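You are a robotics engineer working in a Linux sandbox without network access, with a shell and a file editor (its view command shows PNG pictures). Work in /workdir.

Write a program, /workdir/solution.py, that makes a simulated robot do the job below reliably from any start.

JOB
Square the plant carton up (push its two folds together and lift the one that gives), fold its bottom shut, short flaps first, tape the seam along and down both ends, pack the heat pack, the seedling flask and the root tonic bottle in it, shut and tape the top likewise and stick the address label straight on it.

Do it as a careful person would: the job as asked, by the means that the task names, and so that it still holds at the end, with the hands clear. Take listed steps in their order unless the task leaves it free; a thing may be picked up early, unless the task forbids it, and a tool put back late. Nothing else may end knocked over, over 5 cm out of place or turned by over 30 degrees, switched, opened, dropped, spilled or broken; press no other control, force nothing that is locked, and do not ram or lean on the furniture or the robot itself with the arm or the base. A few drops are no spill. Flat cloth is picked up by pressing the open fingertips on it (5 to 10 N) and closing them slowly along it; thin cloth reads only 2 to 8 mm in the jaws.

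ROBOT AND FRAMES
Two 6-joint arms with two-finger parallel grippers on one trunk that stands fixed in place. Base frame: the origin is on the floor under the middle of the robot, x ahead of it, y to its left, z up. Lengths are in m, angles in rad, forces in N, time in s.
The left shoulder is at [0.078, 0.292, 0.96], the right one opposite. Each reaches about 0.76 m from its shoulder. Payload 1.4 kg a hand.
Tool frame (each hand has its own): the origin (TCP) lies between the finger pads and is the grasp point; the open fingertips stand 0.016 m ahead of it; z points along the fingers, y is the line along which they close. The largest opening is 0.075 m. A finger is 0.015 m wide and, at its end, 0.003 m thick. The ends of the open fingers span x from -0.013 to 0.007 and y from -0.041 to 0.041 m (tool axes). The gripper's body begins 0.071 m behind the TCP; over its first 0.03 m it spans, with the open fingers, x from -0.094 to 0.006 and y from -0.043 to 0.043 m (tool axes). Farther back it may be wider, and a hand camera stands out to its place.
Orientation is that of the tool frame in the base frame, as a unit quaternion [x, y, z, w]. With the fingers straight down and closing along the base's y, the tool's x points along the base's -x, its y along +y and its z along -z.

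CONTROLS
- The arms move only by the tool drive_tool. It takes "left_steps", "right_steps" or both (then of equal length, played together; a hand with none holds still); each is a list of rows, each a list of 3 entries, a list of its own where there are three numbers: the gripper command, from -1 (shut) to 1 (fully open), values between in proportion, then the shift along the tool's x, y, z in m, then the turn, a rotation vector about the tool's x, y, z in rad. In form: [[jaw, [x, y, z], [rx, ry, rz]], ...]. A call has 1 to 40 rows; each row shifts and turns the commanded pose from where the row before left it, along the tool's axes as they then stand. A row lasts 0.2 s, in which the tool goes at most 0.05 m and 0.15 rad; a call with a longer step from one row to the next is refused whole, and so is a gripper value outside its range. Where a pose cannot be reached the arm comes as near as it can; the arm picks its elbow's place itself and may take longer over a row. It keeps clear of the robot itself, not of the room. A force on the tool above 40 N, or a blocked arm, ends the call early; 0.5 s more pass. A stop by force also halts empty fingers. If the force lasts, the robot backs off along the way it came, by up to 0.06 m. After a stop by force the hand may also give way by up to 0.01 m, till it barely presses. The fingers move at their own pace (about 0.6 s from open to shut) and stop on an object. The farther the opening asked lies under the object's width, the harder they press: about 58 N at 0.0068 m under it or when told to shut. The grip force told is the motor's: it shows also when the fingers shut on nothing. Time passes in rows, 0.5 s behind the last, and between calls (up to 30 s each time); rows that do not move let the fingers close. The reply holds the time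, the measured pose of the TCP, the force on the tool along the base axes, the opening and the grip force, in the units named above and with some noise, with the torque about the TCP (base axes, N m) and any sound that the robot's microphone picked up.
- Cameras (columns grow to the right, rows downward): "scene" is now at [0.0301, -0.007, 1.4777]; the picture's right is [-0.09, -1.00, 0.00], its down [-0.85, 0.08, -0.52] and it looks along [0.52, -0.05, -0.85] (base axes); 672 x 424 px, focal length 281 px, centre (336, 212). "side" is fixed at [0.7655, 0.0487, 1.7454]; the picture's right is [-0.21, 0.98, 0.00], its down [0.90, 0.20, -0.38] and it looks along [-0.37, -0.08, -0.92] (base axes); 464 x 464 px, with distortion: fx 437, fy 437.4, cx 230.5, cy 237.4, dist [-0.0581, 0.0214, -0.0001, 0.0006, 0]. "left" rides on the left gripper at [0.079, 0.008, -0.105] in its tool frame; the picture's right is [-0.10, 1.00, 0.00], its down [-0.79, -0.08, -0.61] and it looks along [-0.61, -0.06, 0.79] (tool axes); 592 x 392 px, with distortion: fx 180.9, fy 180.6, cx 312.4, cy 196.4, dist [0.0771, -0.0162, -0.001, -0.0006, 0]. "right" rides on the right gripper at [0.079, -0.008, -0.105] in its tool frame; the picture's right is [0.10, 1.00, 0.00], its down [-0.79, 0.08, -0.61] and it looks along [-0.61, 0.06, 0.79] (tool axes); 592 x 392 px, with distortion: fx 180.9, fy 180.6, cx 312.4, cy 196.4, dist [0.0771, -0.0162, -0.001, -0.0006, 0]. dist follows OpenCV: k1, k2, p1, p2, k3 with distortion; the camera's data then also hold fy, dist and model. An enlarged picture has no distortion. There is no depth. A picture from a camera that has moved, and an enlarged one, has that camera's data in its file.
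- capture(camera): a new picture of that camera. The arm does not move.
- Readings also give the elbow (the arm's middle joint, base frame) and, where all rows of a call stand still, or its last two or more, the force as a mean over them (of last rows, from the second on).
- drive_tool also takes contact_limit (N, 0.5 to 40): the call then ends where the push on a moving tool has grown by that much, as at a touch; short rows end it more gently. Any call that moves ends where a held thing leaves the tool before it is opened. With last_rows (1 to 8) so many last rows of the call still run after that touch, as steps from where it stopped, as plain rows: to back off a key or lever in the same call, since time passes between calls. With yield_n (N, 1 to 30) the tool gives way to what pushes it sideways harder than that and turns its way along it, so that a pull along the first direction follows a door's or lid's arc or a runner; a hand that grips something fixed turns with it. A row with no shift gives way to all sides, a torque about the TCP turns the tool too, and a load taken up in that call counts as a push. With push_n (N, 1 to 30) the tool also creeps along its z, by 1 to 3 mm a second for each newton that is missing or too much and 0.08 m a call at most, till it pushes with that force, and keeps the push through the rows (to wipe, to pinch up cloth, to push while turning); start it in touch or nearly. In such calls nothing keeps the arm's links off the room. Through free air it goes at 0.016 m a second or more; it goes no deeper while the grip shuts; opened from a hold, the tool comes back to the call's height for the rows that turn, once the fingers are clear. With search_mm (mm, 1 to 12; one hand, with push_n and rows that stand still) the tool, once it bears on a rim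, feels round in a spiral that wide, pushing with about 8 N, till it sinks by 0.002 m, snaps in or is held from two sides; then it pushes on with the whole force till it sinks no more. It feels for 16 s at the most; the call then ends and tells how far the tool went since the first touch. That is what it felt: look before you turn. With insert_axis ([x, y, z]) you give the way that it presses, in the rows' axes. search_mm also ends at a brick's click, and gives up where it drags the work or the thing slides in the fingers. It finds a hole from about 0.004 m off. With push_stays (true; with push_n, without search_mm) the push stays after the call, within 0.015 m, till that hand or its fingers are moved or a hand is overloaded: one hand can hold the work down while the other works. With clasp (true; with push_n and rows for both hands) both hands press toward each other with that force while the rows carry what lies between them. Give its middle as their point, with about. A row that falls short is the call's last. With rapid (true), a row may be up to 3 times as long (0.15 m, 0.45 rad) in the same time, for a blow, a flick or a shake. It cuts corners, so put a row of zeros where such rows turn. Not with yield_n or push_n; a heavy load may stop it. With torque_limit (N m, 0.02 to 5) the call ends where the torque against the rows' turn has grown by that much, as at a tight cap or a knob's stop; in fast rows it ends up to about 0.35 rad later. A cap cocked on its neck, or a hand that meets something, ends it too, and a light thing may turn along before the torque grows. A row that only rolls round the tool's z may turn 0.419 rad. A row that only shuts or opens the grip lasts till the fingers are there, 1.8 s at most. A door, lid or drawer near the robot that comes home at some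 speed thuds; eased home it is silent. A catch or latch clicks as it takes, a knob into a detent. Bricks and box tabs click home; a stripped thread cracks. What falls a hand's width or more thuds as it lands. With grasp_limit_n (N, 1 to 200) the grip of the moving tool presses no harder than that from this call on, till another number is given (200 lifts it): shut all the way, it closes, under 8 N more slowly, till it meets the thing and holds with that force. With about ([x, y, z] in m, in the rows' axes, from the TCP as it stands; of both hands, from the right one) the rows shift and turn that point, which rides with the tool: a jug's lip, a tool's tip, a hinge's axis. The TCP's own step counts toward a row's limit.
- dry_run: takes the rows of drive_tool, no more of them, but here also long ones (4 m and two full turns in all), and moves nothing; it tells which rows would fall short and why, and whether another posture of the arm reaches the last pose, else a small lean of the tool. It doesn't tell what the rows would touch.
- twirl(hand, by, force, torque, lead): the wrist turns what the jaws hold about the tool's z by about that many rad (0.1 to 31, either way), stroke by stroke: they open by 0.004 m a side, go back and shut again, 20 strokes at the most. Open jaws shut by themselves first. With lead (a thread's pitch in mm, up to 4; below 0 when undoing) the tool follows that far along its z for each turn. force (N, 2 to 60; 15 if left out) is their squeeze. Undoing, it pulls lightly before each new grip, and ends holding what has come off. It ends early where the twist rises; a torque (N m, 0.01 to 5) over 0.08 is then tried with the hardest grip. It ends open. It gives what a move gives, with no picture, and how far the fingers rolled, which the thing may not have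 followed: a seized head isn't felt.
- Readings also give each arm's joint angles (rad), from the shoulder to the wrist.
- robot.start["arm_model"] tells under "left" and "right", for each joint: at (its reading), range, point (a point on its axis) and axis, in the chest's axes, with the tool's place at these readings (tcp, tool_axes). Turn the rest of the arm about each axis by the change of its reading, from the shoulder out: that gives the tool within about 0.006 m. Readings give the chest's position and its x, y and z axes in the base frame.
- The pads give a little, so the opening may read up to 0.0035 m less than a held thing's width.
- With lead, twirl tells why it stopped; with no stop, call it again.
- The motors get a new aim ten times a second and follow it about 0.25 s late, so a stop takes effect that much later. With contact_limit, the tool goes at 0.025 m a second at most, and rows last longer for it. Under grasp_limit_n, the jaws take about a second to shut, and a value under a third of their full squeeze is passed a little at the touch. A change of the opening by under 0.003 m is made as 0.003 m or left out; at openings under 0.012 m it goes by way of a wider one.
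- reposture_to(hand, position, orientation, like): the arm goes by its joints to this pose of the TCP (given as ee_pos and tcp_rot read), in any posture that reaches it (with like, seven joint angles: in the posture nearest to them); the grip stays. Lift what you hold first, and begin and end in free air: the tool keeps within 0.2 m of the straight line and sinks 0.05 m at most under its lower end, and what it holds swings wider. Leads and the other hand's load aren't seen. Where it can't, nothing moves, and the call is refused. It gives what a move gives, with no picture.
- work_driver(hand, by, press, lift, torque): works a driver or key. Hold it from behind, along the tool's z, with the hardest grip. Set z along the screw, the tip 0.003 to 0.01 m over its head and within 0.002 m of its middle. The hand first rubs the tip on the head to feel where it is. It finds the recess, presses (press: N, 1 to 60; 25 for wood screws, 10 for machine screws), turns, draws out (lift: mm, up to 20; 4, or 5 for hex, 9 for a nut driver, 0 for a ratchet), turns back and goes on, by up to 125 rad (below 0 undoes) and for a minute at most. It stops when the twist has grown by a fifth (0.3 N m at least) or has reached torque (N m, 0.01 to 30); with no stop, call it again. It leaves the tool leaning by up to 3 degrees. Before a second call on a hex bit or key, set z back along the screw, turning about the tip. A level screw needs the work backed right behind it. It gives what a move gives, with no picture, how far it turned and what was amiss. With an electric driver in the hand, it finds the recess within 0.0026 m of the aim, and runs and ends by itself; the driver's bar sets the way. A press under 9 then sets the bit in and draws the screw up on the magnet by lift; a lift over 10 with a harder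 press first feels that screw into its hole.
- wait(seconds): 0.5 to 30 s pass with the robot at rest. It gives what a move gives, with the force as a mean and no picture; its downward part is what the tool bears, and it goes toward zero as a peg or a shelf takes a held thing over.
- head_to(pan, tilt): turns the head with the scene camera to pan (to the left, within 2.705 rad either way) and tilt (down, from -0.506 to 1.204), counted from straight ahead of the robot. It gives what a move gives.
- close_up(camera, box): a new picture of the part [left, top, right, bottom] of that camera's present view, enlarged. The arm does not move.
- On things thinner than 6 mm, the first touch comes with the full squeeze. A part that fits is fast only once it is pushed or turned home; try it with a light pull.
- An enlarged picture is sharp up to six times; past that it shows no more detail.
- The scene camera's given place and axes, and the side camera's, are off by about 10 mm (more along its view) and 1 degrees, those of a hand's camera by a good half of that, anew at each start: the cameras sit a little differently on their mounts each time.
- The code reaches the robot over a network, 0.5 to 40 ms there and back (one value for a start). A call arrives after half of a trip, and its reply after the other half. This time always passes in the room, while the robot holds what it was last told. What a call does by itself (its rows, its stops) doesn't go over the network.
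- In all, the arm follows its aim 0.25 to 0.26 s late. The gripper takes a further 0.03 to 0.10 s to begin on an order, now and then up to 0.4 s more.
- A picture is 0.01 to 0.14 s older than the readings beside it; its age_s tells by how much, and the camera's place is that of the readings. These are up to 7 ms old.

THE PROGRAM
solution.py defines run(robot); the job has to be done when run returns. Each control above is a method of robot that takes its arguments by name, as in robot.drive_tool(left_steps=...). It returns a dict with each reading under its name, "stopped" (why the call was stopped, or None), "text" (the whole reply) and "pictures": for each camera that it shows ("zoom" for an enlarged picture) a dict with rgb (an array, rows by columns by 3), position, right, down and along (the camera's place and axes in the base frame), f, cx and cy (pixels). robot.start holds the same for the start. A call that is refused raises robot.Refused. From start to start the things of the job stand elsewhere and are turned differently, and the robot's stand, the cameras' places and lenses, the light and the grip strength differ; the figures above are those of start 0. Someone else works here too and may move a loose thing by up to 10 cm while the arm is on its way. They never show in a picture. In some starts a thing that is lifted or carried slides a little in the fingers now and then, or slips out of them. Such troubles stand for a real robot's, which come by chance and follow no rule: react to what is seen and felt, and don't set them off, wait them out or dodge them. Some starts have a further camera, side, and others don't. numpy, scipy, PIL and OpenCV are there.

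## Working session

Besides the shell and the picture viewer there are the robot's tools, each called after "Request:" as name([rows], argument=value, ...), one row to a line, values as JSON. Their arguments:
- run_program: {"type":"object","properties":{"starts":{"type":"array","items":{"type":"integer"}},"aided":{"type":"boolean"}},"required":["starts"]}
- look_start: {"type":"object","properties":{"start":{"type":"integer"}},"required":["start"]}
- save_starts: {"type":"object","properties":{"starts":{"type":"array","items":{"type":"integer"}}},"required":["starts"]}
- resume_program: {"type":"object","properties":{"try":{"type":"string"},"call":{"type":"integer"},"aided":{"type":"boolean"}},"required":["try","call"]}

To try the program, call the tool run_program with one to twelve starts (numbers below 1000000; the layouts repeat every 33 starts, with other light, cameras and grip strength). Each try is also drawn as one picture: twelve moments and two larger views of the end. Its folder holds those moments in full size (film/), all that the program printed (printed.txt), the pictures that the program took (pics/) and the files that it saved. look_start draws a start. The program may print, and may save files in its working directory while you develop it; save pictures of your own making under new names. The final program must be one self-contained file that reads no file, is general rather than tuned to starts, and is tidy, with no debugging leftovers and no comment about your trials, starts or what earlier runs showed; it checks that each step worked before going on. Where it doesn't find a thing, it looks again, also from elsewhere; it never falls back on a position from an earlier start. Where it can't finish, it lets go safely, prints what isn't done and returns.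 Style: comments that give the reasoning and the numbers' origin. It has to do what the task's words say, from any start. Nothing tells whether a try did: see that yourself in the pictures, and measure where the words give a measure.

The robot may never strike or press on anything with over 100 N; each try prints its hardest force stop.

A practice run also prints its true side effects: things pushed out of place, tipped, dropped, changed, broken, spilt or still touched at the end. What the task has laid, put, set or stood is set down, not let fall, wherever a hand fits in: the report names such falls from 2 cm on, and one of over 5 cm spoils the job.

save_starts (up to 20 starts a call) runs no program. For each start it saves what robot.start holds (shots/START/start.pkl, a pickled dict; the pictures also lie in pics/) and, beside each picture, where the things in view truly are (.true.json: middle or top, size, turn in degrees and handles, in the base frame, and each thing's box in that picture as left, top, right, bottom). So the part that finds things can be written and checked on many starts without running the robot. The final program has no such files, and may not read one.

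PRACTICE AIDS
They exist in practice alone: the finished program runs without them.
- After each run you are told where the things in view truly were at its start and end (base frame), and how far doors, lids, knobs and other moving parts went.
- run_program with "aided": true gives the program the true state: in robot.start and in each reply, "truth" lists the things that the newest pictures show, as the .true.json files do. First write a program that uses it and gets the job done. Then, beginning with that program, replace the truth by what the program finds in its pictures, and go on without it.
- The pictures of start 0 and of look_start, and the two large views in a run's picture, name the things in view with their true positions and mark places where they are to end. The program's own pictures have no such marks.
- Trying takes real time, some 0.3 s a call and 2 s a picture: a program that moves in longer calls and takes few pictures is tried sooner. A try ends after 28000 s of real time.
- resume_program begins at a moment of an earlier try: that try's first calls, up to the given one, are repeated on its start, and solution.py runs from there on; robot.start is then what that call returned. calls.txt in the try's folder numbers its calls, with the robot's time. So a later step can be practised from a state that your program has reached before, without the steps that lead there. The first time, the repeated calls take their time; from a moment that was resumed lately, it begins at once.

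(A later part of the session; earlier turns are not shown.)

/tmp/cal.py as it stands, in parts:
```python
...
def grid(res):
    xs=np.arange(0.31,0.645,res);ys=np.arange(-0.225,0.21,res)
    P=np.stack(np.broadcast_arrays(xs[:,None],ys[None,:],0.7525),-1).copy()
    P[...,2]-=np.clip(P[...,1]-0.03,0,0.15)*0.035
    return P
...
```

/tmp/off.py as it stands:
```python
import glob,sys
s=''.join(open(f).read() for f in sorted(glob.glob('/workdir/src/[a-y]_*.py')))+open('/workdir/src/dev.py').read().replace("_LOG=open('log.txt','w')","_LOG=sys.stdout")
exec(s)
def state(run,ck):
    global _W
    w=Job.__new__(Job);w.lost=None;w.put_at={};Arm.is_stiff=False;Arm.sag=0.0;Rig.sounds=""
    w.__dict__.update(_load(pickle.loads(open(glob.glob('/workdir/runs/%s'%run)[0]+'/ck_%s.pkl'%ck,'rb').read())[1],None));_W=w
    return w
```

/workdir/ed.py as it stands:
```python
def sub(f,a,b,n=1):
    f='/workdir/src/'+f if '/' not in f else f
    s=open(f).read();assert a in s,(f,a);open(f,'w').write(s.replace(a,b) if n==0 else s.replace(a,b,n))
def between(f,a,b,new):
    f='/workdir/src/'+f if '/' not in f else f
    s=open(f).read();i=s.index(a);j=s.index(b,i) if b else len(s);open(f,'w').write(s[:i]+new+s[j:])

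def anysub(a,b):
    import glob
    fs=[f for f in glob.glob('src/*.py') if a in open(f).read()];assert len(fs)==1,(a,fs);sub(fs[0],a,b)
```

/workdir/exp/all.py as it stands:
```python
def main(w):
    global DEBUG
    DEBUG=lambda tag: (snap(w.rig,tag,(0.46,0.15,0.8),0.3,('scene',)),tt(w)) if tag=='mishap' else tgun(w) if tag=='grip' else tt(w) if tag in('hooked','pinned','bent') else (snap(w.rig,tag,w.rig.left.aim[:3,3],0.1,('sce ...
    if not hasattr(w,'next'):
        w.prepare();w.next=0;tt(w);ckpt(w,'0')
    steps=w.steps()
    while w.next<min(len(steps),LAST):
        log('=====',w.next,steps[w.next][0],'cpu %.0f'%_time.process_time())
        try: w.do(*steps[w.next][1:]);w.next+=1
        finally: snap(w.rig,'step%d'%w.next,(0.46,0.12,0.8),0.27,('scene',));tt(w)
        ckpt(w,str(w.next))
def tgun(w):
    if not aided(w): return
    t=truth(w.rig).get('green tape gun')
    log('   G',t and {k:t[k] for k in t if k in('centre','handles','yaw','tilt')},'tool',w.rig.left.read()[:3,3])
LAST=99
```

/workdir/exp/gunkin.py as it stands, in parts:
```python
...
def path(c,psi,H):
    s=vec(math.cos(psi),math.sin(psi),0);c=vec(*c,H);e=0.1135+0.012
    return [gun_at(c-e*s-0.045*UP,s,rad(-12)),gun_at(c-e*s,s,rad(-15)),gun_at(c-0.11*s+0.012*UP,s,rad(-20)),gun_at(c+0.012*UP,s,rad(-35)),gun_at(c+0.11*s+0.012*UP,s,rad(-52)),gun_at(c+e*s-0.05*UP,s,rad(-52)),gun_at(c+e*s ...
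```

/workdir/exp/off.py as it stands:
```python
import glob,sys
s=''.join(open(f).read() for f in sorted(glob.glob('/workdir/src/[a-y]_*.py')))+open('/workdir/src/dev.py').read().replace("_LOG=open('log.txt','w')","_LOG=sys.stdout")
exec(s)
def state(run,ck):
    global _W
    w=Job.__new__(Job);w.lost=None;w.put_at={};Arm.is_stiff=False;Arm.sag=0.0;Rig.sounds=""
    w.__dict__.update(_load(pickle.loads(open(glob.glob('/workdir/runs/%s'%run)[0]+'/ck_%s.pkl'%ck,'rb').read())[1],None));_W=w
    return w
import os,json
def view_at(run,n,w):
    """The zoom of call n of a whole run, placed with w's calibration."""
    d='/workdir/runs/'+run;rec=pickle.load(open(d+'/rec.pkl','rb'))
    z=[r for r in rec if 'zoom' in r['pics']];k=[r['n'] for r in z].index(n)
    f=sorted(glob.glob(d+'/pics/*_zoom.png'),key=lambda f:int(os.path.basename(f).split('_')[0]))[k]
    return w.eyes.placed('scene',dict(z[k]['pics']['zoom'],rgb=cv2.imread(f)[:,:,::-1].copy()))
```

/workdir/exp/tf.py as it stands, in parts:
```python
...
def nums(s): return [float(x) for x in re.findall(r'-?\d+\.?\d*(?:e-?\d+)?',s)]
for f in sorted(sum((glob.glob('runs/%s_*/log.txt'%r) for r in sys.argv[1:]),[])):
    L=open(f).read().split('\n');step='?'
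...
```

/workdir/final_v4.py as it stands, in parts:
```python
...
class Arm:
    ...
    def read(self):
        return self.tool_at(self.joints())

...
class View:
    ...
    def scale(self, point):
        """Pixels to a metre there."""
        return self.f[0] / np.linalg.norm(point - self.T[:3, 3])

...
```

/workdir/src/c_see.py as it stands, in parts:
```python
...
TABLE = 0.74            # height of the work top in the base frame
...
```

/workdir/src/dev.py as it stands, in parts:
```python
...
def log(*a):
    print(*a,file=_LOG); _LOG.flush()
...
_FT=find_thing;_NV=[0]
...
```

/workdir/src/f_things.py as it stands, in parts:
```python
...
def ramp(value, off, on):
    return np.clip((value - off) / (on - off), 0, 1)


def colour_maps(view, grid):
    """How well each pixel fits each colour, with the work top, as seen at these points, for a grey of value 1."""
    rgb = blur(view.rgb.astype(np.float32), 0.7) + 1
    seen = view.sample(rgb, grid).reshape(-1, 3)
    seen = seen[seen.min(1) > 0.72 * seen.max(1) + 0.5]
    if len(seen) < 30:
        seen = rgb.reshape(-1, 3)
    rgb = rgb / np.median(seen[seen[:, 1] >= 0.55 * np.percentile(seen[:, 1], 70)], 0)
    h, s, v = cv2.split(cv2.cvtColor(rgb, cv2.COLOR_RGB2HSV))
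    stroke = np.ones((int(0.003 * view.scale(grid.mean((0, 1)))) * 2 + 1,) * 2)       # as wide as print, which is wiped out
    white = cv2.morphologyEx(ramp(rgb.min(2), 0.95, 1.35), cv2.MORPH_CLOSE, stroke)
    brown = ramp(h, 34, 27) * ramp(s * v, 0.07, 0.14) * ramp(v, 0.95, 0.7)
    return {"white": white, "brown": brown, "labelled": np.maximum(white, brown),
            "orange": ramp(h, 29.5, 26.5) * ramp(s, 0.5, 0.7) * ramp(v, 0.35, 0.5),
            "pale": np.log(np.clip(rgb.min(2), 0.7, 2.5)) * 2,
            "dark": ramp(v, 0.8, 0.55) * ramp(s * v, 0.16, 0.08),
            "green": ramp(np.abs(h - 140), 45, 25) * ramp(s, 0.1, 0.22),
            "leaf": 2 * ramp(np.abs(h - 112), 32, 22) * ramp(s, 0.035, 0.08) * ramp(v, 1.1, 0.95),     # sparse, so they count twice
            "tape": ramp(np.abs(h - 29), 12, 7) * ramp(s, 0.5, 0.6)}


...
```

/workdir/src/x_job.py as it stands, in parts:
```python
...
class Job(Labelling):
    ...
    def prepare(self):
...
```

```bash
cd /workdir && cp -r src src_old24 && python3 - <<'E'
exec(open('ed.py').read())
sub('f_things.py','''    stroke = np.ones((int(0.003 * view.scale(grid.mean((0, 1)))) * 2 + 1,) * 2)       # as wide as print, which is wiped out
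    white = cv2.morphologyEx(ramp(rgb.min(2), 0.95, 1.35), cv2.MORPH_CLOSE, stroke)
''','''
    def unprinted(fit, width):      # print of this width is wiped out
        return cv2.morphologyEx(fit, cv2.MORPH_CLOSE, np.ones((int(width / 2 * view.scale(grid.mean((0, 1)))) * 2 + 1,) * 2))

    white = unprinted(ramp(rgb.min(2), 0.95, 1.35), 0.006)
''')
sub('f_things.py','''"orange": ramp(h, 29.5, 26.5) * ramp(s, 0.5, 0.7) * ramp(v, 0.35, 0.5),''','''"orange": unprinted(ramp(h, 29.5, 26.5) * ramp(s, 0.5, 0.7) * ramp(v, 0.35, 0.5), 0.02),''')
E
ls exp | tr '\n' ' ' | cut -c1-900; cat exp/v3.py | head -40
```

```text
a2.py a3.py all.py b1.py b2.py b3.py b4.py bl.py blk.py blk2.py blk3.py c1.py c2.py c5.py d1.py deb.py e1.py e10.py e11.py e12.py e13.py e14.py e15.py e16.py e17.py e18.py e19.py e2.py e20.py e21.py e22.py e23.py e24.py e25.py e26.py e27.py e28.py e29.py e3.py e30.py e31.py e32.py e33.py e34.py e35.py e36.py e37.py e38.py e39.py e4.py e40.py e41.py e42.py e43.py e44.py e45.py e46.py e47.py e48.py e49.py e5.py e50.py e51.py e52.py e6.py e7.py e8.py e9.py g10.py g9.py grip.py gunkin.py h1.py h2.py h3.py h4.py k0.py k1.py k10.py k11.py k12.py k13.py k14.py k15.py k16.py k17.py k18.py k19.py k2.py k3.py k4.py k5.py k6.py k7.py k8.py k9.py l2.py lab.py m1.py off.py p1.py p2.py pins.py r1.py rp.py saw.py sf.py t0.py tf.py to4.py tp.py v1.py v2.py v3.py v4.py 
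exec(open('tools.py').read())
import time
N={'flask':'seedling flask','bottle':'root tonic bottle','heat pack':'heat pack','gun':'green tape gun','label':'address label'}
for s in (4,9,22,28,32,3):
    V=views(83,s);t={}
    for v in V.values(): t.update(v.truth)
    f=fit_flat(V['flat'],find_flat(V['wide']));C=true_flat(s);d=(f-C)[:2]
    print(s,'edge',find_table_edge(V['wide'])-d[0])
    for k,n in N.items():
        if n not in t: continue
        o=t[n];p=vec(*(o['handles'][0] if k=='gun' else o['centre'])[:2])+d;yaw=o['yaw']+90*(k=='label');line=''
        for tag in ('wide','z '+k,'h '+k,'hz '+k):
            if tag not in V: continue
            t0=time.time()
            T,sh=find_thing(V[tag],k,(0.25,0.8,-0.5,0.6) if tag=='wide' else (p[0]-.12,p[0]+.12,p[1]-.12,p[1]+.12))
            e=(T[:2,3]-p)*1000;a=(math.degrees(math.atan2(T[1,0],T[0,0]))-yaw+90)%180-90
            line+=' | %s %5.1f %5.1f %s %.2f'%(tag[:2],*e,'' if k in('flask','bottle') else '%4.1f'%a,sh)
        print('  %-9s'%k,line,'%.1fs'%(time.time()-t0))
```

```bash
cd /workdir && cat > /tmp/t3.py <<'E'
import sys
src=sys.argv[1]
exec(open('/workdir/exp/off.py').read().replace("/workdir/src/[a-y]","/workdir/%s/[a-y]"%src))
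note=lambda *a:None
out=[]
# whole-table search views of recent whole runs: the three strips of prepare()
for run in sorted(glob.glob('/workdir/runs/173_*'))+sorted(glob.glob('/workdir/runs/167_*')):
    name=os.path.basename(run);w=state(name,0)
    rec=pickle.load(open(run+'/rec.pkl','rb'));z=[r for r in rec if 'zoom' in r['pics']]
    L=open(run+'/log.txt').read().split('\n');n=int(next(l for l in L if 'search heat pack' in l).split(']')[0][1:])
    ns=[r['n'] for r in z if n-6<r['n']<=n];res=[]
    for k in ns:
        v=view_at(name,k,w);P=w.places['heat pack'][:2,3]
        mid=v.T[:3,3]+v.T[:3,2]*(TABLE-v.T[2,3])/v.T[2,2]
        try: T,s=_FT(v,'heat pack',(w.table_edge,w.table_edge+0.44,mid[1]-0.21,mid[1]+0.21))
        except Exception as e: continue
        res.append((np.linalg.norm(T[:2,3]-P),s))
    out.append((name,max([s for d,s in res if d<0.01],default=0),max([s for d,s in res if d>0.03],default=0)))
print(src,' '.join('%s:%.2f/%.2f'%(n[-3:],a,b) for n,a,b in out))
E
(python3 /tmp/t3.py src_old24 & python3 /tmp/t3.py src; wait)
```

```text
src_old24 319:0.98/0.25 320:0.92/0.12 321:1.00/0.24 322:0.95/0.12 323:0.00/0.24 324:0.98/0.08 326:0.76/0.24 327:0.96/0.16 328:0.98/0.25 329:0.92/0.00 330:0.95/0.17 331:0.95/0.22 307:0.00/0.00 308:0.00/0.25 309:0.95/0.25 310:0.93/0.11 311:0.00/0.25 312:0.00/0.28 313:0.00/0.24 314:0.99/0.11 315:0.00/0.29 316:0.94/0.03 317:0.98/0.24 318:0.00/0.19
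src 319:0.98/0.25 320:0.92/0.12 321:0.99/0.24 322:0.95/0.11 323:0.00/0.25 324:0.98/0.11 326:0.76/0.25 327:0.96/0.08 328:0.98/0.25 329:0.93/0.00 330:0.96/0.16 331:0.95/0.23 307:0.00/0.00 308:0.00/0.25 309:0.95/0.25 310:0.90/0.14 311:0.00/0.25 312:0.00/0.11 313:0.00/0.24 314:0.99/0.11 315:0.00/0.05 316:0.94/0.03 317:0.98/0.23 318:0.00/0.00
```

```bash
cd /workdir && ./mk exp/all.py
```

```text
(no output)
```

Request:
run_program(starts=[332,333,334,335,336,337,338,339,340,341,342,343])

```text
start 332: the program ran to its end; ended at 1377 s after 874 calls; force stops 1, the hardest at 40 N; side effects: none; picture: runs/174_start332/film.png
truly, at the start (base frame, m): heat pack middle [0.596, 0.253, 0.751], turned -43.0 degrees; plant carton inside top [0.339, 0.138, 0.818], turned -96.0 degrees; seedling flask middle [0.448, 0.316, 0.779], turned -174.0 degrees; root tonic bottle middle [0.632, 0.163, 0.781], turned 154.0 degrees; address label middle [0.411, -0.302, 0.815], turned -84.0 degrees; plant carton back bottom flap middle [0.279, -0.007, 0.751], turned to 0.0 degrees (shut 90.0, open 0.0); plant carton back wall middle [0.372, -0.016, 0.751], turned to 178.0 degrees (shut 90.0, open 0.0); plant carton left bottom flap middle [0.302, 0.177, 0.748], turned to 0.0 degrees (shut 90.0, open 0.0); plant carton left wall middle [0.392, 0.168, 0.748], turned to 2.0 degrees (shut 90.0, open 0.0); plant carton front bottom flap middle [0.295, 0.142, 0.742], turned to 0.0 degrees (shut 90.0, open 0.0); plant carton back top flap middle [0.466, -0.026, 0.751], turned to 0.0 degrees (shut 90.0, open 0.0); plant carton left top flap middle [0.481, 0.158, 0.748], turned to 0.0 degrees (shut 90.0, open 0.0); plant carton front top flap middle [0.481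, 0.123, 0.742], turned to 0.0 degrees (shut 90.0, open 0.0); green tape gun middle [0.446, 0.437, 0.769], turned 2.0 degrees; label feeder middle [0.437, -0.299, 0.777], turned -84.0 degrees
truly, at the end (base frame, m): plant carton middle [0.465, -0.025, 0.797], turned -146.0 degrees; heat pack middle [0.356, 0.022, 0.758], turned -145.0 degrees; plant carton inside top [0.422, 0.039, 0.748], turned -146.0 degrees; root tonic bottle middle [0.412, 0.083, 0.784], turned 123.0 degrees; address label middle [0.401, 0.069, 0.855], turned -56.0 degrees; green tape gun middle [0.436, 0.436, 0.769], turned 3.0 degrees; pot deck middle [0.468, -0.545, 0.754], turned -2.0 degrees; parts block middle [0.358, -0.77, 0.748], turned -90.0 degrees; label feeder middle [0.437, -0.299, 0.777], turned -84.0 degrees
truly, parts that move: plant carton back bottom flap turns from 90 (shut) to 0 (open) degrees: 0 at the start, -21.8 to 90.4 on the way, 90 at the end; plant carton back wall turns from 90 (shut) to 0 (open) degrees: 178 at the start, 45 to 178 on the way, 89.7 at the end; plant carton left bottom flap turns from 90 (shut) to 0 (open) degrees: 0 at the start, 0 to 150.7 on the way, 89.7 at the end; plant carton left wall turns from 90 (shut) to 0 (open) degrees: 2 at the start, 2 to 135 on the way, 90.3 at the end; plant carton front bottom flap turns from 90 (shut) to 0 (open) degrees: 0 at the start, -1.4 to 90.4 on the way, 90 at the end; plant carton back top flap turns from 90 (shut) to 0 (open) degrees: 0 at the start, -0.7 to 90.4 on the way, 90.4 at the end; plant carton left top flap turns from 90 (shut) to 0 (open) degrees: 0 at the start, -1.5 to 151.4 on the way, 91.2 at the end; plant carton front top flap turns from 90 (shut) to 0 (open) degrees: 0 at the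 start, -0.8 to 90.4 on the way, 90.4 at the end

start 333: the program ran to its end; ended at 1363 s after 843 calls; force stops 0; side effects: none; picture: runs/174_start333/film.png
truly, at the start (base frame, m): plant carton middle [0.432, 0.06, 0.742], turned -57.0 degrees; heat pack middle [0.628, 0.202, 0.751], turned -160.0 degrees; plant carton inside top [0.39, 0.033, 0.818], turned -57.0 degrees; seedling flask middle [0.387, 0.236, 0.779], turned -88.0 degrees; root tonic bottle middle [0.644, 0.113, 0.781], turned -167.0 degrees; address label middle [0.4, -0.296, 0.815], turned -104.0 degrees; plant carton back bottom flap middle [0.434, -0.117, 0.751], turned to 0.0 degrees (shut 90.0, open 0.0); plant carton front bottom flap middle [0.353, 0.009, 0.742], turned to 0.0 degrees (shut 90.0, open 0.0); plant carton left bottom flap middle [0.337, 0.04, 0.748], turned to 0.0 degrees (shut 90.0, open 0.0); plant carton left wall middle [0.412, 0.089, 0.748], turned to 2.0 degrees (shut 90.0, open 0.0); plant carton left top flap middle [0.488, 0.138, 0.748], turned to 0.0 degrees (shut 90.0, open 0.0); label feeder middle [0.425, -0.303, 0.777], turned -104.0 degrees; plant carton back wall middle [0.513, -0.066, 0.751], turned to 178.0 degrees (shut 90.0, open 0.0); plant carton front top flap middle [0.51, 0.111, 0.742], turned to 0.0 degrees (shut 90.0, open 0.0); green tape gun middle [0.494, 0.368, 0.769], turned 0.0 degrees; plant carton back top flap middle [0.592, -0.015, 0.751], turned to 0.0 degrees (shut 90.0, open 0.0)
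truly, at the end (base frame, m): plant carton middle [0.495, -0.015, 0.797], turned -148.0 degrees; heat pack middle [0.393, 0.037, 0.758], turned 36.0 degrees; plant carton inside top [0.454, 0.05, 0.748], turned -148.0 degrees; seedling flask middle [0.477, 0.032, 0.783], turned 57.0 degrees; root tonic bottle middle [0.451, 0.093, 0.784], turned 176.0 degrees; address label middle [0.442, 0.083, 0.855], turned -59.0 degrees; label feeder middle [0.425, -0.303, 0.777], turned -104.0 degrees; pot deck middle [0.518, -0.595, 0.754], turned -2.0 degrees; green tape gun middle [0.488, 0.366, 0.769], turned 0.0 degrees; parts block middle [0.408, -0.82, 0.748], turned -90.0 degrees; level float middle [0.408, -0.863, 0.789], turned -90.0 degrees
truly, parts that move: plant carton back bottom flap turns from 90 (shut) to 0 (open) degrees: 0 at the start, -21.6 to 90.4 on the way, 90 at the end; plant carton front bottom flap turns from 90 (shut) to 0 (open) degrees: 0 at the start, -1.5 to 90.4 on the way, 90 at the end; plant carton left bottom flap turns from 90 (shut) to 0 (open) degrees: 0 at the start, 0 to 155.1 on the way, 89.7 at the end; plant carton left wall turns from 90 (shut) to 0 (open) degrees: 2 at the start, 2 to 135 on the way, 91.7 at the end; plant carton left top flap turns from 90 (shut) to 0 (open) degrees: 0 at the start, -1.5 to 153.9 on the way, 91.1 at the end; plant carton back wall turns from 90 (shut) to 0 (open) degrees: 178 at the start, 45 to 178 on the way, 88.3 at the end; plant carton front top flap turns from 90 (shut) to 0 (open) degrees: 0 at the start, -1.6 to 90.4 on the way, 90.4 at the end; plant carton back top flap turns from 90 (shut) to 0 (open) degrees: 0 at the start, -1.1 to 90.4 on the way, 90.3 at the end

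start 334: the program ran to its end; ended at 1297 s after 811 calls; force stops 0; side effects: none; picture: runs/174_start334/film.png
truly, at the start (base frame, m): heat pack middle [0.694, 0.195, 0.751], turned 8.0 degrees; plant carton inside top [0.455, 0.058, 0.818], turned -83.0 degrees; seedling flask middle [0.46, 0.244, 0.779], turned -16.0 degrees; root tonic bottle middle [0.676, 0.113, 0.781], turned -168.0 degrees; address label middle [0.585, -0.337, 0.815], turned -118.0 degrees; plant carton back bottom flap middle [0.429, -0.096, 0.751], turned to 0.0 degrees (shut 90.0, open 0.0); plant carton front bottom flap middle [0.411, 0.053, 0.742], turned to 0.0 degrees (shut 90.0, open 0.0); plant carton back wall middle [0.522, -0.085, 0.751], turned to 178.0 degrees (shut 90.0, open 0.0); plant carton left bottom flap middle [0.411, 0.088, 0.748], turned to 0.0 degrees (shut 90.0, open 0.0); plant carton left wall middle [0.5, 0.099, 0.748], turned to 2.0 degrees (shut 90.0, open 0.0); plant carton back top flap middle [0.615, -0.074, 0.751], turned to 0.0 degrees (shut 90.0, open 0.0); plant carton front top flap middle [0.597, 0.075, 0.742], turned to 0.0 degrees (shut 90.0, open 0.0); plant carton left top flap middle [0.589, 0.11, 0.748], turned to 0.0 degrees (shut 90.0, open 0.0); label feeder middle [0.608, -0.349, 0.777], turned -118.0 degrees
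truly, at the end (base frame, m): plant carton middle [0.49, -0.016, 0.797], turned -145.0 degrees; heat pack middle [0.385, 0.034, 0.758], turned -143.0 degrees; plant carton inside top [0.446, 0.047, 0.748], turned -145.0 degrees; seedling flask middle [0.467, 0.025, 0.783], turned 127.0 degrees; root tonic bottle middle [0.438, 0.086, 0.784], turned 179.0 degrees; address label middle [0.425, 0.078, 0.855], turned -55.0 degrees; pot deck middle [0.568, -0.595, 0.754], turned -2.0 degrees; parts block middle [0.458, -0.82, 0.748], turned -90.0 degrees; level float middle [0.458, -0.863, 0.789], turned -90.0 degrees
truly, parts that move: plant carton back bottom flap turns from 90 (shut) to 0 (open) degrees: 0 at the start, -19.7 to 90.6 on the way, 90 at the end; plant carton front bottom flap turns from 90 (shut) to 0 (open) degrees: 0 at the start, -0.5 to 90.6 on the way, 90 at the end; plant carton back wall turns from 90 (shut) to 0 (open) degrees: 178 at the start, 45 to 178 on the way, 90.4 at the end; plant carton left bottom flap turns from 90 (shut) to 0 (open) degrees: 0 at the start, 0 to 155.3 on the way, 89.7 at the end; plant carton left wall turns from 90 (shut) to 0 (open) degrees: 2 at the start, 2 to 135 on the way, 89.6 at the end; plant carton back top flap turns from 90 (shut) to 0 (open) degrees: 0 at the start, -1.4 to 90.6 on the way, 90.6 at the end; plant carton front top flap turns from 90 (shut) to 0 (open) degrees: 0 at the start, -2.5 to 90.6 on the way, 90.6 at the end; plant carton left top flap turns from 90 (shut) to 0 (open) degrees: 0 at the start, -0.9 to 157.7 on the way, 94.2 at the end

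start 335: the program ran to its end; ended at 1320 s after 797 calls; force stops 0; side effects: none; picture: runs/174_start335/film.png
truly, at the start (base frame, m): plant carton middle [0.412, 0.149, 0.742], turned -71.0 degrees; heat pack middle [0.619, 0.342, 0.751], turned 127.0 degrees; plant carton inside top [0.365, 0.132, 0.818], turned -71.0 degrees; seedling flask middle [0.362, 0.359, 0.779], turned 118.0 degrees; root tonic bottle middle [0.492, 0.364, 0.781], turned 79.0 degrees; address label middle [0.459, -0.228, 0.815], turned -71.0 degrees; plant carton back bottom flap middle [0.373, -0.024, 0.751], turned to 0.0 degrees (shut 90.0, open 0.0); plant carton front bottom flap middle [0.324, 0.117, 0.742], turned to 0.0 degrees (shut 90.0, open 0.0); plant carton left bottom flap middle [0.316, 0.152, 0.748], turned to 0.0 degrees (shut 90.0, open 0.0); plant carton back wall middle [0.462, 0.007, 0.751], turned to 178.0 degrees (shut 90.0, open 0.0); plant carton left wall middle [0.4, 0.182, 0.748], turned to 2.0 degrees (shut 90.0, open 0.0); plant carton left top flap middle [0.485, 0.211, 0.748], turned to 0.0 degrees (shut 90.0, open 0.0); plant carton back top flap middle [0.55, 0.038, 0.751], turned to 0.0 degrees (shut 90.0, open 0.0); label feeder middle [0.484, -0.22, 0.777], turned -71.0 degrees; plant carton front top flap middle [0.501, 0.18, 0.742], turned to 0.0 degrees (shut 90.0, open 0.0); green tape gun middle [0.549, 0.476, 0.769], turned 1.0 degrees
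truly, at the end (base frame, m): plant carton middle [0.471, -0.031, 0.797], turned -147.0 degrees; heat pack middle [0.369, 0.017, 0.758], turned 35.0 degrees; plant carton inside top [0.429, 0.033, 0.748], turned -147.0 degrees; root tonic bottle middle [0.419, 0.078, 0.784], turned 67.0 degrees; address label middle [0.411, 0.064, 0.855], turned -57.0 degrees; parts block middle [0.408, -0.72, 0.748], turned -90.0 degrees; level float middle [0.408, -0.763, 0.789], turned -90.0 degrees; level tube middle [0.408, -0.812, 0.78], turned -90.0 degrees; pot deck middle [0.518, -0.495, 0.754], turned -2.0 degrees; green tape gun middle [0.55, 0.475, 0.769], turned 1.0 degrees
truly, parts that move: plant carton back bottom flap turns from 90 (shut) to 0 (open) degrees: 0 at the start, -19.6 to 90.4 on the way, 90 at the end; plant carton front bottom flap turns from 90 (shut) to 0 (open) degrees: 0 at the start, -1.2 to 90.4 on the way, 90 at the end; plant carton left bottom flap turns from 90 (shut) to 0 (open) degrees: 0 at the start, 0 to 156.4 on the way, 89.9 at the end; plant carton back wall turns from 90 (shut) to 0 (open) degrees: 178 at the start, 45 to 178 on the way, 88.3 at the end; plant carton left wall turns from 90 (shut) to 0 (open) degrees: 2 at the start, 2 to 135 on the way, 91.7 at the end; plant carton left top flap turns from 90 (shut) to 0 (open) degrees: 0 at the start, -0.5 to 153.9 on the way, 91.4 at the end; plant carton back top flap turns from 90 (shut) to 0 (open) degrees: 0 at the start, -0.1 to 90.4 on the way, 90.3 at the end; plant carton front top flap turns from 90 (shut) to 0 (open) degrees: 0 at the start, -2.1 to 90.4 on the way, 90.3 at the end

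start 336: the program ran to its end; ended at 1324 s after 821 calls; force stops 0; side effects: none; picture: runs/174_start336/film.png
truly, at the start (base frame, m): plant carton middle [0.476, 0.211, 0.742], turned -84.0 degrees; heat pack middle [0.705, 0.297, 0.751], turned -19.0 degrees; plant carton inside top [0.427, 0.206, 0.818], turned -84.0 degrees; seedling flask middle [0.449, 0.381, 0.779], turned -141.0 degrees; root tonic bottle middle [0.525, 0.404, 0.781], turned -94.0 degrees; address label middle [0.456, -0.205, 0.815], turned -92.0 degrees; plant carton back bottom flap middle [0.398, 0.052, 0.751], turned to 0.0 degrees (shut 90.0, open 0.0); plant carton left bottom flap middle [0.383, 0.237, 0.748], turned to 0.0 degrees (shut 90.0, open 0.0); plant carton front bottom flap middle [0.383, 0.201, 0.742], turned to 0.0 degrees (shut 90.0, open 0.0); plant carton left wall middle [0.473, 0.246, 0.748], turned to 2.0 degrees (shut 90.0, open 0.0); plant carton back wall middle [0.491, 0.062, 0.751], turned to 178.0 degrees (shut 90.0, open 0.0); label feeder middle [0.482, -0.206, 0.777], turned -92.0 degrees; plant carton left top flap middle [0.562, 0.255, 0.748], turned to 0.0 degrees (shut 90.0, open 0.0); green tape gun middle [0.542, 0.524, 0.769], turned 3.0 degrees; plant carton back top flap middle [0.585, 0.071, 0.751], turned to 0.0 degrees (shut 90.0, open 0.0); plant carton front top flap middle [0.57, 0.22, 0.742], turned to 0.0 degrees (shut 90.0, open 0.0)
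truly, at the end (base frame, m): plant carton middle [0.499, -0.012, 0.797], turned -150.0 degrees; heat pack middle [0.397, 0.039, 0.758], turned -150.0 degrees; plant carton inside top [0.461, 0.054, 0.748], turned -150.0 degrees; seedling flask middle [0.485, 0.031, 0.783], turned -112.0 degrees; root tonic bottle middle [0.457, 0.096, 0.784], turned -138.0 degrees; address label middle [0.444, 0.088, 0.855], turned -60.0 degrees; level float middle [0.458, -0.713, 0.789], turned -90.0 degrees; parts block middle [0.458, -0.67, 0.748], turned -90.0 degrees; level tube middle [0.458, -0.762, 0.78], turned -90.0 degrees; green tape gun middle [0.531, 0.523, 0.769], turned 4.0 degrees; pot deck middle [0.568, -0.445, 0.754], turned -2.0 degrees
truly, parts that move: plant carton back bottom flap turns from 90 (shut) to 0 (open) degrees: 0 at the start, -18.1 to 90.4 on the way, 90 at the end; plant carton left bottom flap turns from 90 (shut) to 0 (open) degrees: 0 at the start, 0 to 157.5 on the way, 89.7 at the end; plant carton front bottom flap turns from 90 (shut) to 0 (open) degrees: 0 at the start, -0.7 to 90.4 on the way, 90 at the end; plant carton left wall turns from 90 (shut) to 0 (open) degrees: 2 at the start, 2 to 135 on the way, 90.8 at the end; plant carton back wall turns from 90 (shut) to 0 (open) degrees: 178 at the start, 45 to 178 on the way, 89.2 at the end; plant carton left top flap turns from 90 (shut) to 0 (open) degrees: 0 at the start, -0.9 to 156.9 on the way, 92.9 at the end; plant carton back top flap turns from 90 (shut) to 0 (open) degrees: 0 at the start, -1.1 to 90.5 on the way, 90.4 at the end; plant carton front top flap turns from 90 (shut) to 0 (open) degrees: 0 at the start, -2.3 to 90.5 on the way, 90.4 at the end

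start 337: the program ran to its end; ended at 1329 s after 820 calls; force stops 0; side effects: none; picture: runs/174_start337/film.png
truly, at the start (base frame, m): plant carton middle [0.423, 0.044, 0.742], turned -96.0 degrees; heat pack middle [0.535, 0.23, 0.751], turned 89.0 degrees; plant carton inside top [0.373, 0.049, 0.818], turned -96.0 degrees; seedling flask middle [0.387, 0.239, 0.779], turned 101.0 degrees; root tonic bottle middle [0.465, 0.23, 0.781], turned 10.0 degrees; address label middle [0.601, -0.338, 0.815], turned -94.0 degrees; plant carton back bottom flap middle [0.315, -0.096, 0.751], turned to 0.0 degrees (shut 90.0, open 0.0); plant carton front bottom flap middle [0.329, 0.053, 0.742], turned to 0.0 degrees (shut 90.0, open 0.0); plant carton left bottom flap middle [0.336, 0.088, 0.748], turned to 0.0 degrees (shut 90.0, open 0.0); plant carton back wall middle [0.408, -0.105, 0.751], turned to 178.0 degrees (shut 90.0, open 0.0); plant carton left wall middle [0.426, 0.079, 0.748], turned to 2.0 degrees (shut 90.0, open 0.0); plant carton back top flap middle [0.502, -0.114, 0.751], turned to 0.0 degrees (shut 90.0, open 0.0); plant carton front top flap middle [0.516, 0.035, 0.742], turned to 0.0 degrees (shut 90.0, open 0.0); plant carton left top flap middle [0.515, 0.071, 0.748], turned to 0.0 degrees (shut 90.0, open 0.0)
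truly, at the end (base frame, m): plant carton middle [0.505, -0.02, 0.797], turned -148.0 degrees; heat pack middle [0.397, 0.034, 0.758], turned 31.0 degrees; plant carton inside top [0.465, 0.045, 0.748], turned -148.0 degrees; seedling flask middle [0.488, 0.019, 0.783], turned -115.0 degrees; root tonic bottle middle [0.46, 0.085, 0.784], turned -24.0 degrees; address label middle [0.449, 0.075, 0.855], turned -59.0 degrees; pot deck middle [0.518, -0.595, 0.754], turned -2.0 degrees; parts block middle [0.408, -0.82, 0.748], turned -90.0 degrees; level float middle [0.408, -0.863, 0.789], turned -90.0 degrees
truly, parts that move: plant carton back bottom flap turns from 90 (shut) to 0 (open) degrees: 0 at the start, -20 to 90.4 on the way, 90 at the end; plant carton front bottom flap turns from 90 (shut) to 0 (open) degrees: 0 at the start, -1.3 to 90.4 on the way, 90 at the end; plant carton left bottom flap turns from 90 (shut) to 0 (open) degrees: 0 at the start, 0 to 155.1 on the way, 89.7 at the end; plant carton back wall turns from 90 (shut) to 0 (open) degrees: 178 at the start, 45 to 178 on the way, 89.5 at the end; plant carton left wall turns from 90 (shut) to 0 (open) degrees: 2 at the start, 2 to 135 on the way, 90.5 at the end; plant carton back top flap turns from 90 (shut) to 0 (open) degrees: 0 at the start, -1.2 to 90.5 on the way, 90.4 at the end; plant carton front top flap turns from 90 (shut) to 0 (open) degrees: 0 at the start, -2.6 to 90.5 on the way, 90.4 at the end; plant carton left top flap turns from 90 (shut) to 0 (open) degrees: 0 at the start, -1.5 to 151.4 on the way, 91.8 at the end

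start 338: the program ran to its end; ended at 1301 s after 813 calls; force stops 0; side effects: none; picture: runs/174_start338/film.png
truly, at the start (base frame, m): plant carton middle [0.419, 0.154, 0.742], turned -88.0 degrees; heat pack middle [0.536, 0.344, 0.751], turned 23.0 degrees; plant carton inside top [0.369, 0.153, 0.818], turned -88.0 degrees; seedling flask middle [0.366, 0.335, 0.779], turned 60.0 degrees; root tonic bottle middle [0.608, 0.262, 0.781], turned -103.0 degrees; address label middle [0.536, -0.249, 0.815], turned -63.0 degrees; plant carton back bottom flap middle [0.329, 0.002, 0.751], turned to 0.0 degrees (shut 90.0, open 0.0); plant carton left bottom flap middle [0.328, 0.187, 0.748], turned to 0.0 degrees (shut 90.0, open 0.0); plant carton left wall middle [0.418, 0.19, 0.748], turned to 2.0 degrees (shut 90.0, open 0.0); plant carton back wall middle [0.423, 0.005, 0.751], turned to 178.0 degrees (shut 90.0, open 0.0); plant carton front bottom flap middle [0.325, 0.152, 0.742], turned to 0.0 degrees (shut 90.0, open 0.0); plant carton left top flap middle [0.508, 0.192, 0.748], turned to 0.0 degrees (shut 90.0, open 0.0); plant carton front top flap middle [0.512, 0.157, 0.742], turned to 0.0 degrees (shut 90.0, open 0.0); plant carton back top flap middle [0.516, 0.007, 0.751], turned to 0.0 degrees (shut 90.0, open 0.0); green tape gun middle [0.489, 0.481, 0.769], turned -1.0 degrees; label feeder middle [0.559, -0.237, 0.777], turned -63.0 degrees
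truly, at the end (base frame, m): plant carton middle [0.489, -0.015, 0.797], turned -147.0 degrees; heat pack middle [0.383, 0.034, 0.758], turned -146.0 degrees; seedling flask middle [0.467, 0.028, 0.783], turned -148.0 degrees; root tonic bottle middle [0.436, 0.101, 0.784], turned -107.0 degrees; address label middle [0.432, 0.082, 0.855], turned -58.0 degrees; parts block middle [0.408, -0.72, 0.748], turned -90.0 degrees; level float middle [0.408, -0.763, 0.789], turned -90.0 degrees; green tape gun middle [0.485, 0.48, 0.769], turned -1.0 degrees; pot deck middle [0.518, -0.495, 0.754], turned -2.0 degrees; level tube middle [0.408, -0.812, 0.78], turned -90.0 degrees
truly, parts that move: plant carton back bottom flap turns from 90 (shut) to 0 (open) degrees: 0 at the start, -21.1 to 90.3 on the way, 90 at the end; plant carton left bottom flap turns from 90 (shut) to 0 (open) degrees: 0 at the start, 0 to 152.1 on the way, 89.7 at the end; plant carton left wall turns from 90 (shut) to 0 (open) degrees: 2 at the start, 2 to 135 on the way, 90.9 at the end; plant carton back wall turns from 90 (shut) to 0 (open) degrees: 178 at the start, 45 to 178 on the way, 89.1 at the end; plant carton front bottom flap turns from 90 (shut) to 0 (open) degrees: 0 at the start, -1.5 to 90.3 on the way, 90 at the end; plant carton left top flap turns from 90 (shut) to 0 (open) degrees: 0 at the start, -0.7 to 154.3 on the way, 92 at the end; plant carton front top flap turns from 90 (shut) to 0 (open) degrees: 0 at the start, -1.7 to 90.5 on the way, 90.4 at the end; plant carton back top flap turns from 90 (shut) to 0 (open) degrees: 0 at the start, -1.5 to 90.4 on the way, 90.4 at the end

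start 339: the program ran to its end; ended at 1397 s after 869 calls; force stops 0; side effects: none; picture: runs/174_start339/film.png
truly, at the start (base frame, m): heat pack middle [0.669, 0.316, 0.751], turned 94.0 degrees; plant carton inside top [0.473, 0.146, 0.818], turned -100.0 degrees; seedling flask middle [0.428, 0.324, 0.779], turned -92.0 degrees; root tonic bottle middle [0.517, 0.32, 0.781], turned -118.0 degrees; address label middle [0.461, -0.188, 0.815], turned -124.0 degrees; plant carton back bottom flap middle [0.403, 0.007, 0.751], turned to 0.0 degrees (shut 90.0, open 0.0); plant carton left bottom flap middle [0.44, 0.188, 0.748], turned to 0.0 degrees (shut 90.0, open 0.0); plant carton front bottom flap middle [0.43, 0.154, 0.742], turned to 0.0 degrees (shut 90.0, open 0.0); plant carton back wall middle [0.495, -0.01, 0.751], turned to 178.0 degrees (shut 90.0, open 0.0); label feeder middle [0.482, -0.202, 0.777], turned -124.0 degrees; plant carton left wall middle [0.529, 0.172, 0.748], turned to 2.0 degrees (shut 90.0, open 0.0); plant carton back top flap middle [0.587, -0.027, 0.751], turned to 0.0 degrees (shut 90.0, open 0.0); green tape gun middle [0.52, 0.478, 0.769], turned -2.0 degrees; plant carton left top flap middle [0.617, 0.155, 0.748], turned to 0.0 degrees (shut 90.0, open 0.0); plant carton front top flap middle [0.614, 0.12, 0.742], turned to 0.0 degrees (shut 90.0, open 0.0)
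truly, at the end (base frame, m): plant carton middle [0.493, -0.034, 0.797], turned -150.0 degrees; heat pack middle [0.393, 0.018, 0.758], turned 29.0 degrees; plant carton inside top [0.455, 0.032, 0.748], turned -150.0 degrees; seedling flask middle [0.479, 0.007, 0.783], turned 67.0 degrees; root tonic bottle middle [0.449, 0.073, 0.784], turned -147.0 degrees; address label middle [0.441, 0.066, 0.855], turned -61.0 degrees; parts block middle [0.408, -0.72, 0.748], turned -90.0 degrees; level float middle [0.408, -0.763, 0.789], turned -90.0 degrees; green tape gun middle [0.509, 0.479, 0.769], turned -2.0 degrees; level tube middle [0.408, -0.812, 0.78], turned -90.0 degrees; pot deck middle [0.518, -0.495, 0.754], turned -2.0 degrees
truly, parts that move: plant carton back bottom flap turns from 90 (shut) to 0 (open) degrees: 0 at the start, -22.6 to 90.4 on the way, 90 at the end; plant carton left bottom flap turns from 90 (shut) to 0 (open) degrees: 0 at the start, 0 to 153.4 on the way, 89.7 at the end; plant carton front bottom flap turns from 90 (shut) to 0 (open) degrees: 0 at the start, -0.3 to 90.5 on the way, 90 at the end; plant carton back wall turns from 90 (shut) to 0 (open) degrees: 178 at the start, 45 to 178 on the way, 88.9 at the end; plant carton left wall turns from 90 (shut) to 0 (open) degrees: 2 at the start, 2 to 135 on the way, 91.1 at the end; plant carton back top flap turns from 90 (shut) to 0 (open) degrees: 0 at the start, -2 to 90.4 on the way, 90.4 at the end; plant carton left top flap turns from 90 (shut) to 0 (open) degrees: 0 at the start, -1.2 to 152.5 on the way, 91.4 at the end; plant carton front top flap turns from 90 (shut) to 0 (open) degrees: 0 at the start, -2.2 to 90.5 on the way, 90.4 at the end

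start 340: the program ran to its end; ended at 1365 s after 882 calls; force stops 0; side effects: none; picture: runs/174_start340/film.png
truly, at the start (base frame, m): heat pack middle [0.618, 0.335, 0.751], turned -30.0 degrees; plant carton inside top [0.417, 0.129, 0.818], turned -89.0 degrees; seedling flask middle [0.364, 0.305, 0.779], turned 88.0 degrees; root tonic bottle middle [0.471, 0.365, 0.781], turned -93.0 degrees; address label middle [0.493, -0.239, 0.815], turned -84.0 degrees; plant carton back bottom flap middle [0.376, -0.022, 0.751], turned to 0.0 degrees (shut 90.0, open 0.0); plant carton back wall middle [0.47, -0.02, 0.751], turned to 178.0 degrees (shut 90.0, open 0.0); plant carton front bottom flap middle [0.373, 0.128, 0.742], turned to 0.0 degrees (shut 90.0, open 0.0); plant carton left bottom flap middle [0.376, 0.163, 0.748], turned to 0.0 degrees (shut 90.0, open 0.0); plant carton left wall middle [0.466, 0.165, 0.748], turned to 2.0 degrees (shut 90.0, open 0.0); plant carton back top flap middle [0.564, -0.018, 0.751], turned to 0.0 degrees (shut 90.0, open 0.0); label feeder middle [0.519, -0.236, 0.777], turned -84.0 degrees; green tape gun middle [0.531, 0.478, 0.769], turned 0.0 degrees; plant carton front top flap middle [0.561, 0.132, 0.742], turned to 0.0 degrees (shut 90.0, open 0.0); plant carton left top flap middle [0.556, 0.167, 0.748], turned to 0.0 degrees (shut 90.0, open 0.0)
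truly, at the end (base frame, m): plant carton middle [0.495, -0.021, 0.797], turned -149.0 degrees; heat pack middle [0.393, 0.032, 0.758], turned -145.0 degrees; plant carton inside top [0.455, 0.044, 0.748], turned -149.0 degrees; seedling flask middle [0.478, 0.023, 0.783], turned -122.0 degrees; root tonic bottle middle [0.452, 0.087, 0.784], turned -139.0 degrees; address label middle [0.441, 0.076, 0.855], turned -59.0 degrees; parts block middle [0.408, -0.72, 0.748], turned -90.0 degrees; level float middle [0.408, -0.763, 0.789], turned -90.0 degrees; pot deck middle [0.518, -0.495, 0.754], turned -2.0 degrees; level tube middle [0.408, -0.812, 0.78], turned -90.0 degrees; green tape gun middle [0.525, 0.479, 0.769], turned 1.0 degrees
truly, parts that move: plant carton back bottom flap turns from 90 (shut) to 0 (open) degrees: 0 at the start, -18.4 to 90.5 on the way, 90 at the end; plant carton back wall turns from 90 (shut) to 0 (open) degrees: 178 at the start, 45 to 178 on the way, 89 at the end; plant carton front bottom flap turns from 90 (shut) to 0 (open) degrees: 0 at the start, -1.4 to 90.6 on the way, 90 at the end; plant carton left bottom flap turns from 90 (shut) to 0 (open) degrees: 0 at the start, 0 to 152.7 on the way, 89.7 at the end; plant carton left wall turns from 90 (shut) to 0 (open) degrees: 2 at the start, 2 to 135 on the way, 91 at the end; plant carton back top flap turns from 90 (shut) to 0 (open) degrees: 0 at the start, -0.9 to 90.4 on the way, 90.4 at the end; plant carton front top flap turns from 90 (shut) to 0 (open) degrees: 0 at the start, -1.4 to 90.5 on the way, 90.4 at the end; plant carton left top flap turns from 90 (shut) to 0 (open) degrees: 0 at the start, -1.5 to 154.1 on the way, 92.2 at the end

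start 341: the program ran to its end; ended at 1293 s after 775 calls; force stops 0; side effects: none; picture: runs/174_start341/film.png
truly, at the start (base frame, m): heat pack middle [0.628, 0.355, 0.751], turned -3.0 degrees; plant carton inside top [0.476, 0.17, 0.818], turned -90.0 degrees; seedling flask middle [0.397, 0.357, 0.779], turned -26.0 degrees; root tonic bottle middle [0.544, 0.311, 0.781], turned -164.0 degrees; address label middle [0.563, -0.21, 0.815], turned -90.0 degrees; plant carton back bottom flap middle [0.432, 0.02, 0.751], turned to 0.0 degrees (shut 90.0, open 0.0); plant carton right bottom flap middle [0.436, -0.015, 0.744], turned to -0.0 degrees (shut 90.0, open 0.0); plant carton back wall middle [0.526, 0.02, 0.751], turned to 178.0 degrees (shut 90.0, open 0.0); plant carton front bottom flap middle [0.432, 0.17, 0.742], turned to 0.0 degrees (shut 90.0, open 0.0); plant carton left bottom flap middle [0.436, 0.205, 0.748], turned to 0.0 degrees (shut 90.0, open 0.0); label feeder middle [0.589, -0.21, 0.777], turned -90.0 degrees; plant carton back top flap middle [0.62, 0.02, 0.751], turned to 0.0 degrees (shut 90.0, open 0.0); plant carton left wall middle [0.526, 0.205, 0.748], turned to 2.0 degrees (shut 90.0, open 0.0); green tape gun middle [0.557, 0.479, 0.769], turned 2.0 degrees
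truly, at the end (base frame, m): plant carton middle [0.495, -0.026, 0.797], turned -150.0 degrees; heat pack middle [0.392, 0.028, 0.758], turned -150.0 degrees; plant carton inside top [0.457, 0.04, 0.748], turned -150.0 degrees; seedling flask middle [0.475, 0.012, 0.783], turned 125.0 degrees; root tonic bottle middle [0.449, 0.08, 0.784], turned 76.0 degrees; address label middle [0.441, 0.075, 0.855], turned -61.0 degrees; parts block middle [0.458, -0.72, 0.748], turned -90.0 degrees; level float middle [0.458, -0.763, 0.789], turned -90.0 degrees; level tube middle [0.458, -0.812, 0.78], turned -90.0 degrees; green tape gun middle [0.55, 0.477, 0.769], turned 3.0 degrees; pot deck middle [0.568, -0.495, 0.754], turned -2.0 degrees
truly, parts that move: plant carton back bottom flap turns from 90 (shut) to 0 (open) degrees: 0 at the start, -19.6 to 90.4 on the way, 90 at the end; plant carton right bottom flap turns from 90 (shut) to 0 (open) degrees: -0 at the start, -0.1 to 154.4 on the way, 89.7 at the end; plant carton back wall turns from 90 (shut) to 0 (open) degrees: 178 at the start, 45 to 178 on the way, 89.1 at the end; plant carton front bottom flap turns from 90 (shut) to 0 (open) degrees: 0 at the start, -1.4 to 90.5 on the way, 90 at the end; plant carton left bottom flap turns from 90 (shut) to 0 (open) degrees: 0 at the start, 0 to 157 on the way, 89.7 at the end; plant carton back top flap turns from 90 (shut) to 0 (open) degrees: 0 at the start, -1.2 to 90.4 on the way, 90.4 at the end; plant carton left wall turns from 90 (shut) to 0 (open) degrees: 2 at the start, 2 to 135 on the way, 90.9 at the end; plant carton left top flap turns from 90 (shut) to 0 (open) degrees: 0 at the start, -0.4 to 157.1 on the way, 91.9 at the end

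start 342: the program ran to its end; ended at 1346 s after 825 calls; force stops 0; side effects: none; picture: runs/174_start342/film.png
truly, at the start (base frame, m): plant carton middle [0.47, 0.02, 0.742], turned -82.0 degrees; heat pack middle [0.687, 0.204, 0.751], turned 0.0 degrees; plant carton inside top [0.421, 0.013, 0.818], turned -82.0 degrees; seedling flask middle [0.551, 0.207, 0.779], turned 179.0 degrees; root tonic bottle middle [0.665, 0.104, 0.781], turned -103.0 degrees; address label middle [0.44, -0.321, 0.815], turned -109.0 degrees; plant carton back bottom flap middle [0.398, -0.142, 0.751], turned to 0.0 degrees (shut 90.0, open 0.0); plant carton front bottom flap middle [0.377, 0.007, 0.742], turned to 0.0 degrees (shut 90.0, open 0.0); plant carton left bottom flap middle [0.376, 0.042, 0.748], turned to 0.0 degrees (shut 90.0, open 0.0); plant carton back wall middle [0.491, -0.129, 0.751], turned to 178.0 degrees (shut 90.0, open 0.0); plant carton left wall middle [0.466, 0.054, 0.748], turned to 2.0 degrees (shut 90.0, open 0.0); label feeder middle [0.464, -0.33, 0.777], turned -109.0 degrees; plant carton back top flap middle [0.584, -0.116, 0.751], turned to 0.0 degrees (shut 90.0, open 0.0); plant carton front top flap middle [0.563, 0.032, 0.742], turned to 0.0 degrees (shut 90.0, open 0.0); plant carton left top flap middle [0.555, 0.067, 0.748], turned to 0.0 degrees (shut 90.0, open 0.0); green tape gun middle [0.573, 0.32, 0.769], turned 0.0 degrees
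truly, at the end (base frame, m): plant carton middle [0.495, -0.023, 0.797], turned -150.0 degrees; heat pack middle [0.391, 0.028, 0.758], turned -149.0 degrees; plant carton inside top [0.457, 0.043, 0.748], turned -150.0 degrees; seedling flask middle [0.476, 0.014, 0.783], turned -65.0 degrees; root tonic bottle middle [0.45, 0.085, 0.784], turned -124.0 degrees; address label middle [0.441, 0.077, 0.855], turned -60.0 degrees; label feeder middle [0.464, -0.33, 0.777], turned -109.0 degrees; pot deck middle [0.568, -0.645, 0.754], turned -2.0 degrees
truly, parts that move: plant carton back bottom flap turns from 90 (shut) to 0 (open) degrees: 0 at the start, -23.5 to 90.5 on the way, 90 at the end; plant carton front bottom flap turns from 90 (shut) to 0 (open) degrees: 0 at the start, -0.6 to 90.5 on the way, 90 at the end; plant carton left bottom flap turns from 90 (shut) to 0 (open) degrees: 0 at the start, 0 to 154.2 on the way, 89.7 at the end; plant carton back wall turns from 90 (shut) to 0 (open) degrees: 178 at the start, 45 to 178 on the way, 90 at the end; plant carton left wall turns from 90 (shut) to 0 (open) degrees: 2 at the start, 2 to 135 on the way, 90 at the end; plant carton back top flap turns from 90 (shut) to 0 (open) degrees: 0 at the start, -0.7 to 90.5 on the way, 90.4 at the end; plant carton front top flap turns from 90 (shut) to 0 (open) degrees: 0 at the start, -1.7 to 90.4 on the way, 90.4 at the end; plant carton left top flap turns from 90 (shut) to 0 (open) degrees: 0 at the start, -0.6 to 154.7 on the way, 91.9 at the end

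start 343: the program ran to its end; ended at 1315 s after 832 calls; force stops 0; side effects: none; picture: runs/174_start343/film.png
truly, at the start (base frame, m): heat pack middle [0.659, 0.208, 0.751], turned -18.0 degrees; plant carton inside top [0.439, 0.051, 0.818], turned -90.0 degrees; seedling flask middle [0.41, 0.212, 0.779], turned -101.0 degrees; root tonic bottle middle [0.545, 0.219, 0.781], turned -82.0 degrees; address label middle [0.452, -0.314, 0.815], turned -116.0 degrees; plant carton back bottom flap middle [0.395, -0.099, 0.751], turned to 0.0 degrees (shut 90.0, open 0.0); plant carton back wall middle [0.489, -0.099, 0.751], turned to 178.0 degrees (shut 90.0, open 0.0); plant carton front bottom flap middle [0.395, 0.051, 0.742], turned to 0.0 degrees (shut 90.0, open 0.0); plant carton left bottom flap middle [0.399, 0.086, 0.748], turned to 0.0 degrees (shut 90.0, open 0.0); label feeder middle [0.476, -0.326, 0.777], turned -116.0 degrees; plant carton left wall middle [0.489, 0.086, 0.748], turned to 2.0 degrees (shut 90.0, open 0.0); plant carton back top flap middle [0.582, -0.099, 0.751], turned to 0.0 degrees (shut 90.0, open 0.0); plant carton front top flap middle [0.583, 0.051, 0.742], turned to 0.0 degrees (shut 90.0, open 0.0); plant carton left top flap middle [0.579, 0.086, 0.748], turned to 0.0 degrees (shut 90.0, open 0.0)
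truly, at the end (base frame, m): plant carton middle [0.478, -0.02, 0.797], turned -140.0 degrees; heat pack middle [0.37, 0.013, 0.758], turned -141.0 degrees; plant carton inside top [0.429, 0.038, 0.748], turned -140.0 degrees; seedling flask middle [0.462, 0.007, 0.783], turned -13.0 degrees; root tonic bottle middle [0.413, 0.08, 0.784], turned -113.0 degrees; address label middle [0.406, 0.067, 0.855], turned -50.0 degrees; label feeder middle [0.476, -0.326, 0.777], turned -116.0 degrees; pot deck middle [0.568, -0.645, 0.754], turned -2.0 degrees
truly, parts that move: plant carton back bottom flap turns from 90 (shut) to 0 (open) degrees: 0 at the start, -21.2 to 90.4 on the way, 90 at the end; plant carton back wall turns from 90 (shut) to 0 (open) degrees: 178 at the start, 45 to 178 on the way, 88.8 at the end; plant carton front bottom flap turns from 90 (shut) to 0 (open) degrees: 0 at the start, -0.2 to 90.4 on the way, 90 at the end; plant carton left bottom flap turns from 90 (shut) to 0 (open) degrees: 0 at the start, 0 to 155.4 on the way, 89.7 at the end; plant carton left wall turns from 90 (shut) to 0 (open) degrees: 2 at the start, 2 to 135 on the way, 91.2 at the end; plant carton back top flap turns from 90 (shut) to 0 (open) degrees: 0 at the start, -1.5 to 90.4 on the way, 90.4 at the end; plant carton front top flap turns from 90 (shut) to 0 (open) degrees: 0 at the start, -2.5 to 90.4 on the way, 90.3 at the end; plant carton left top flap turns from 90 (shut) to 0 (open) degrees: 0 at the start, -0.6 to 157.8 on the way, 92.8 at the end
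```

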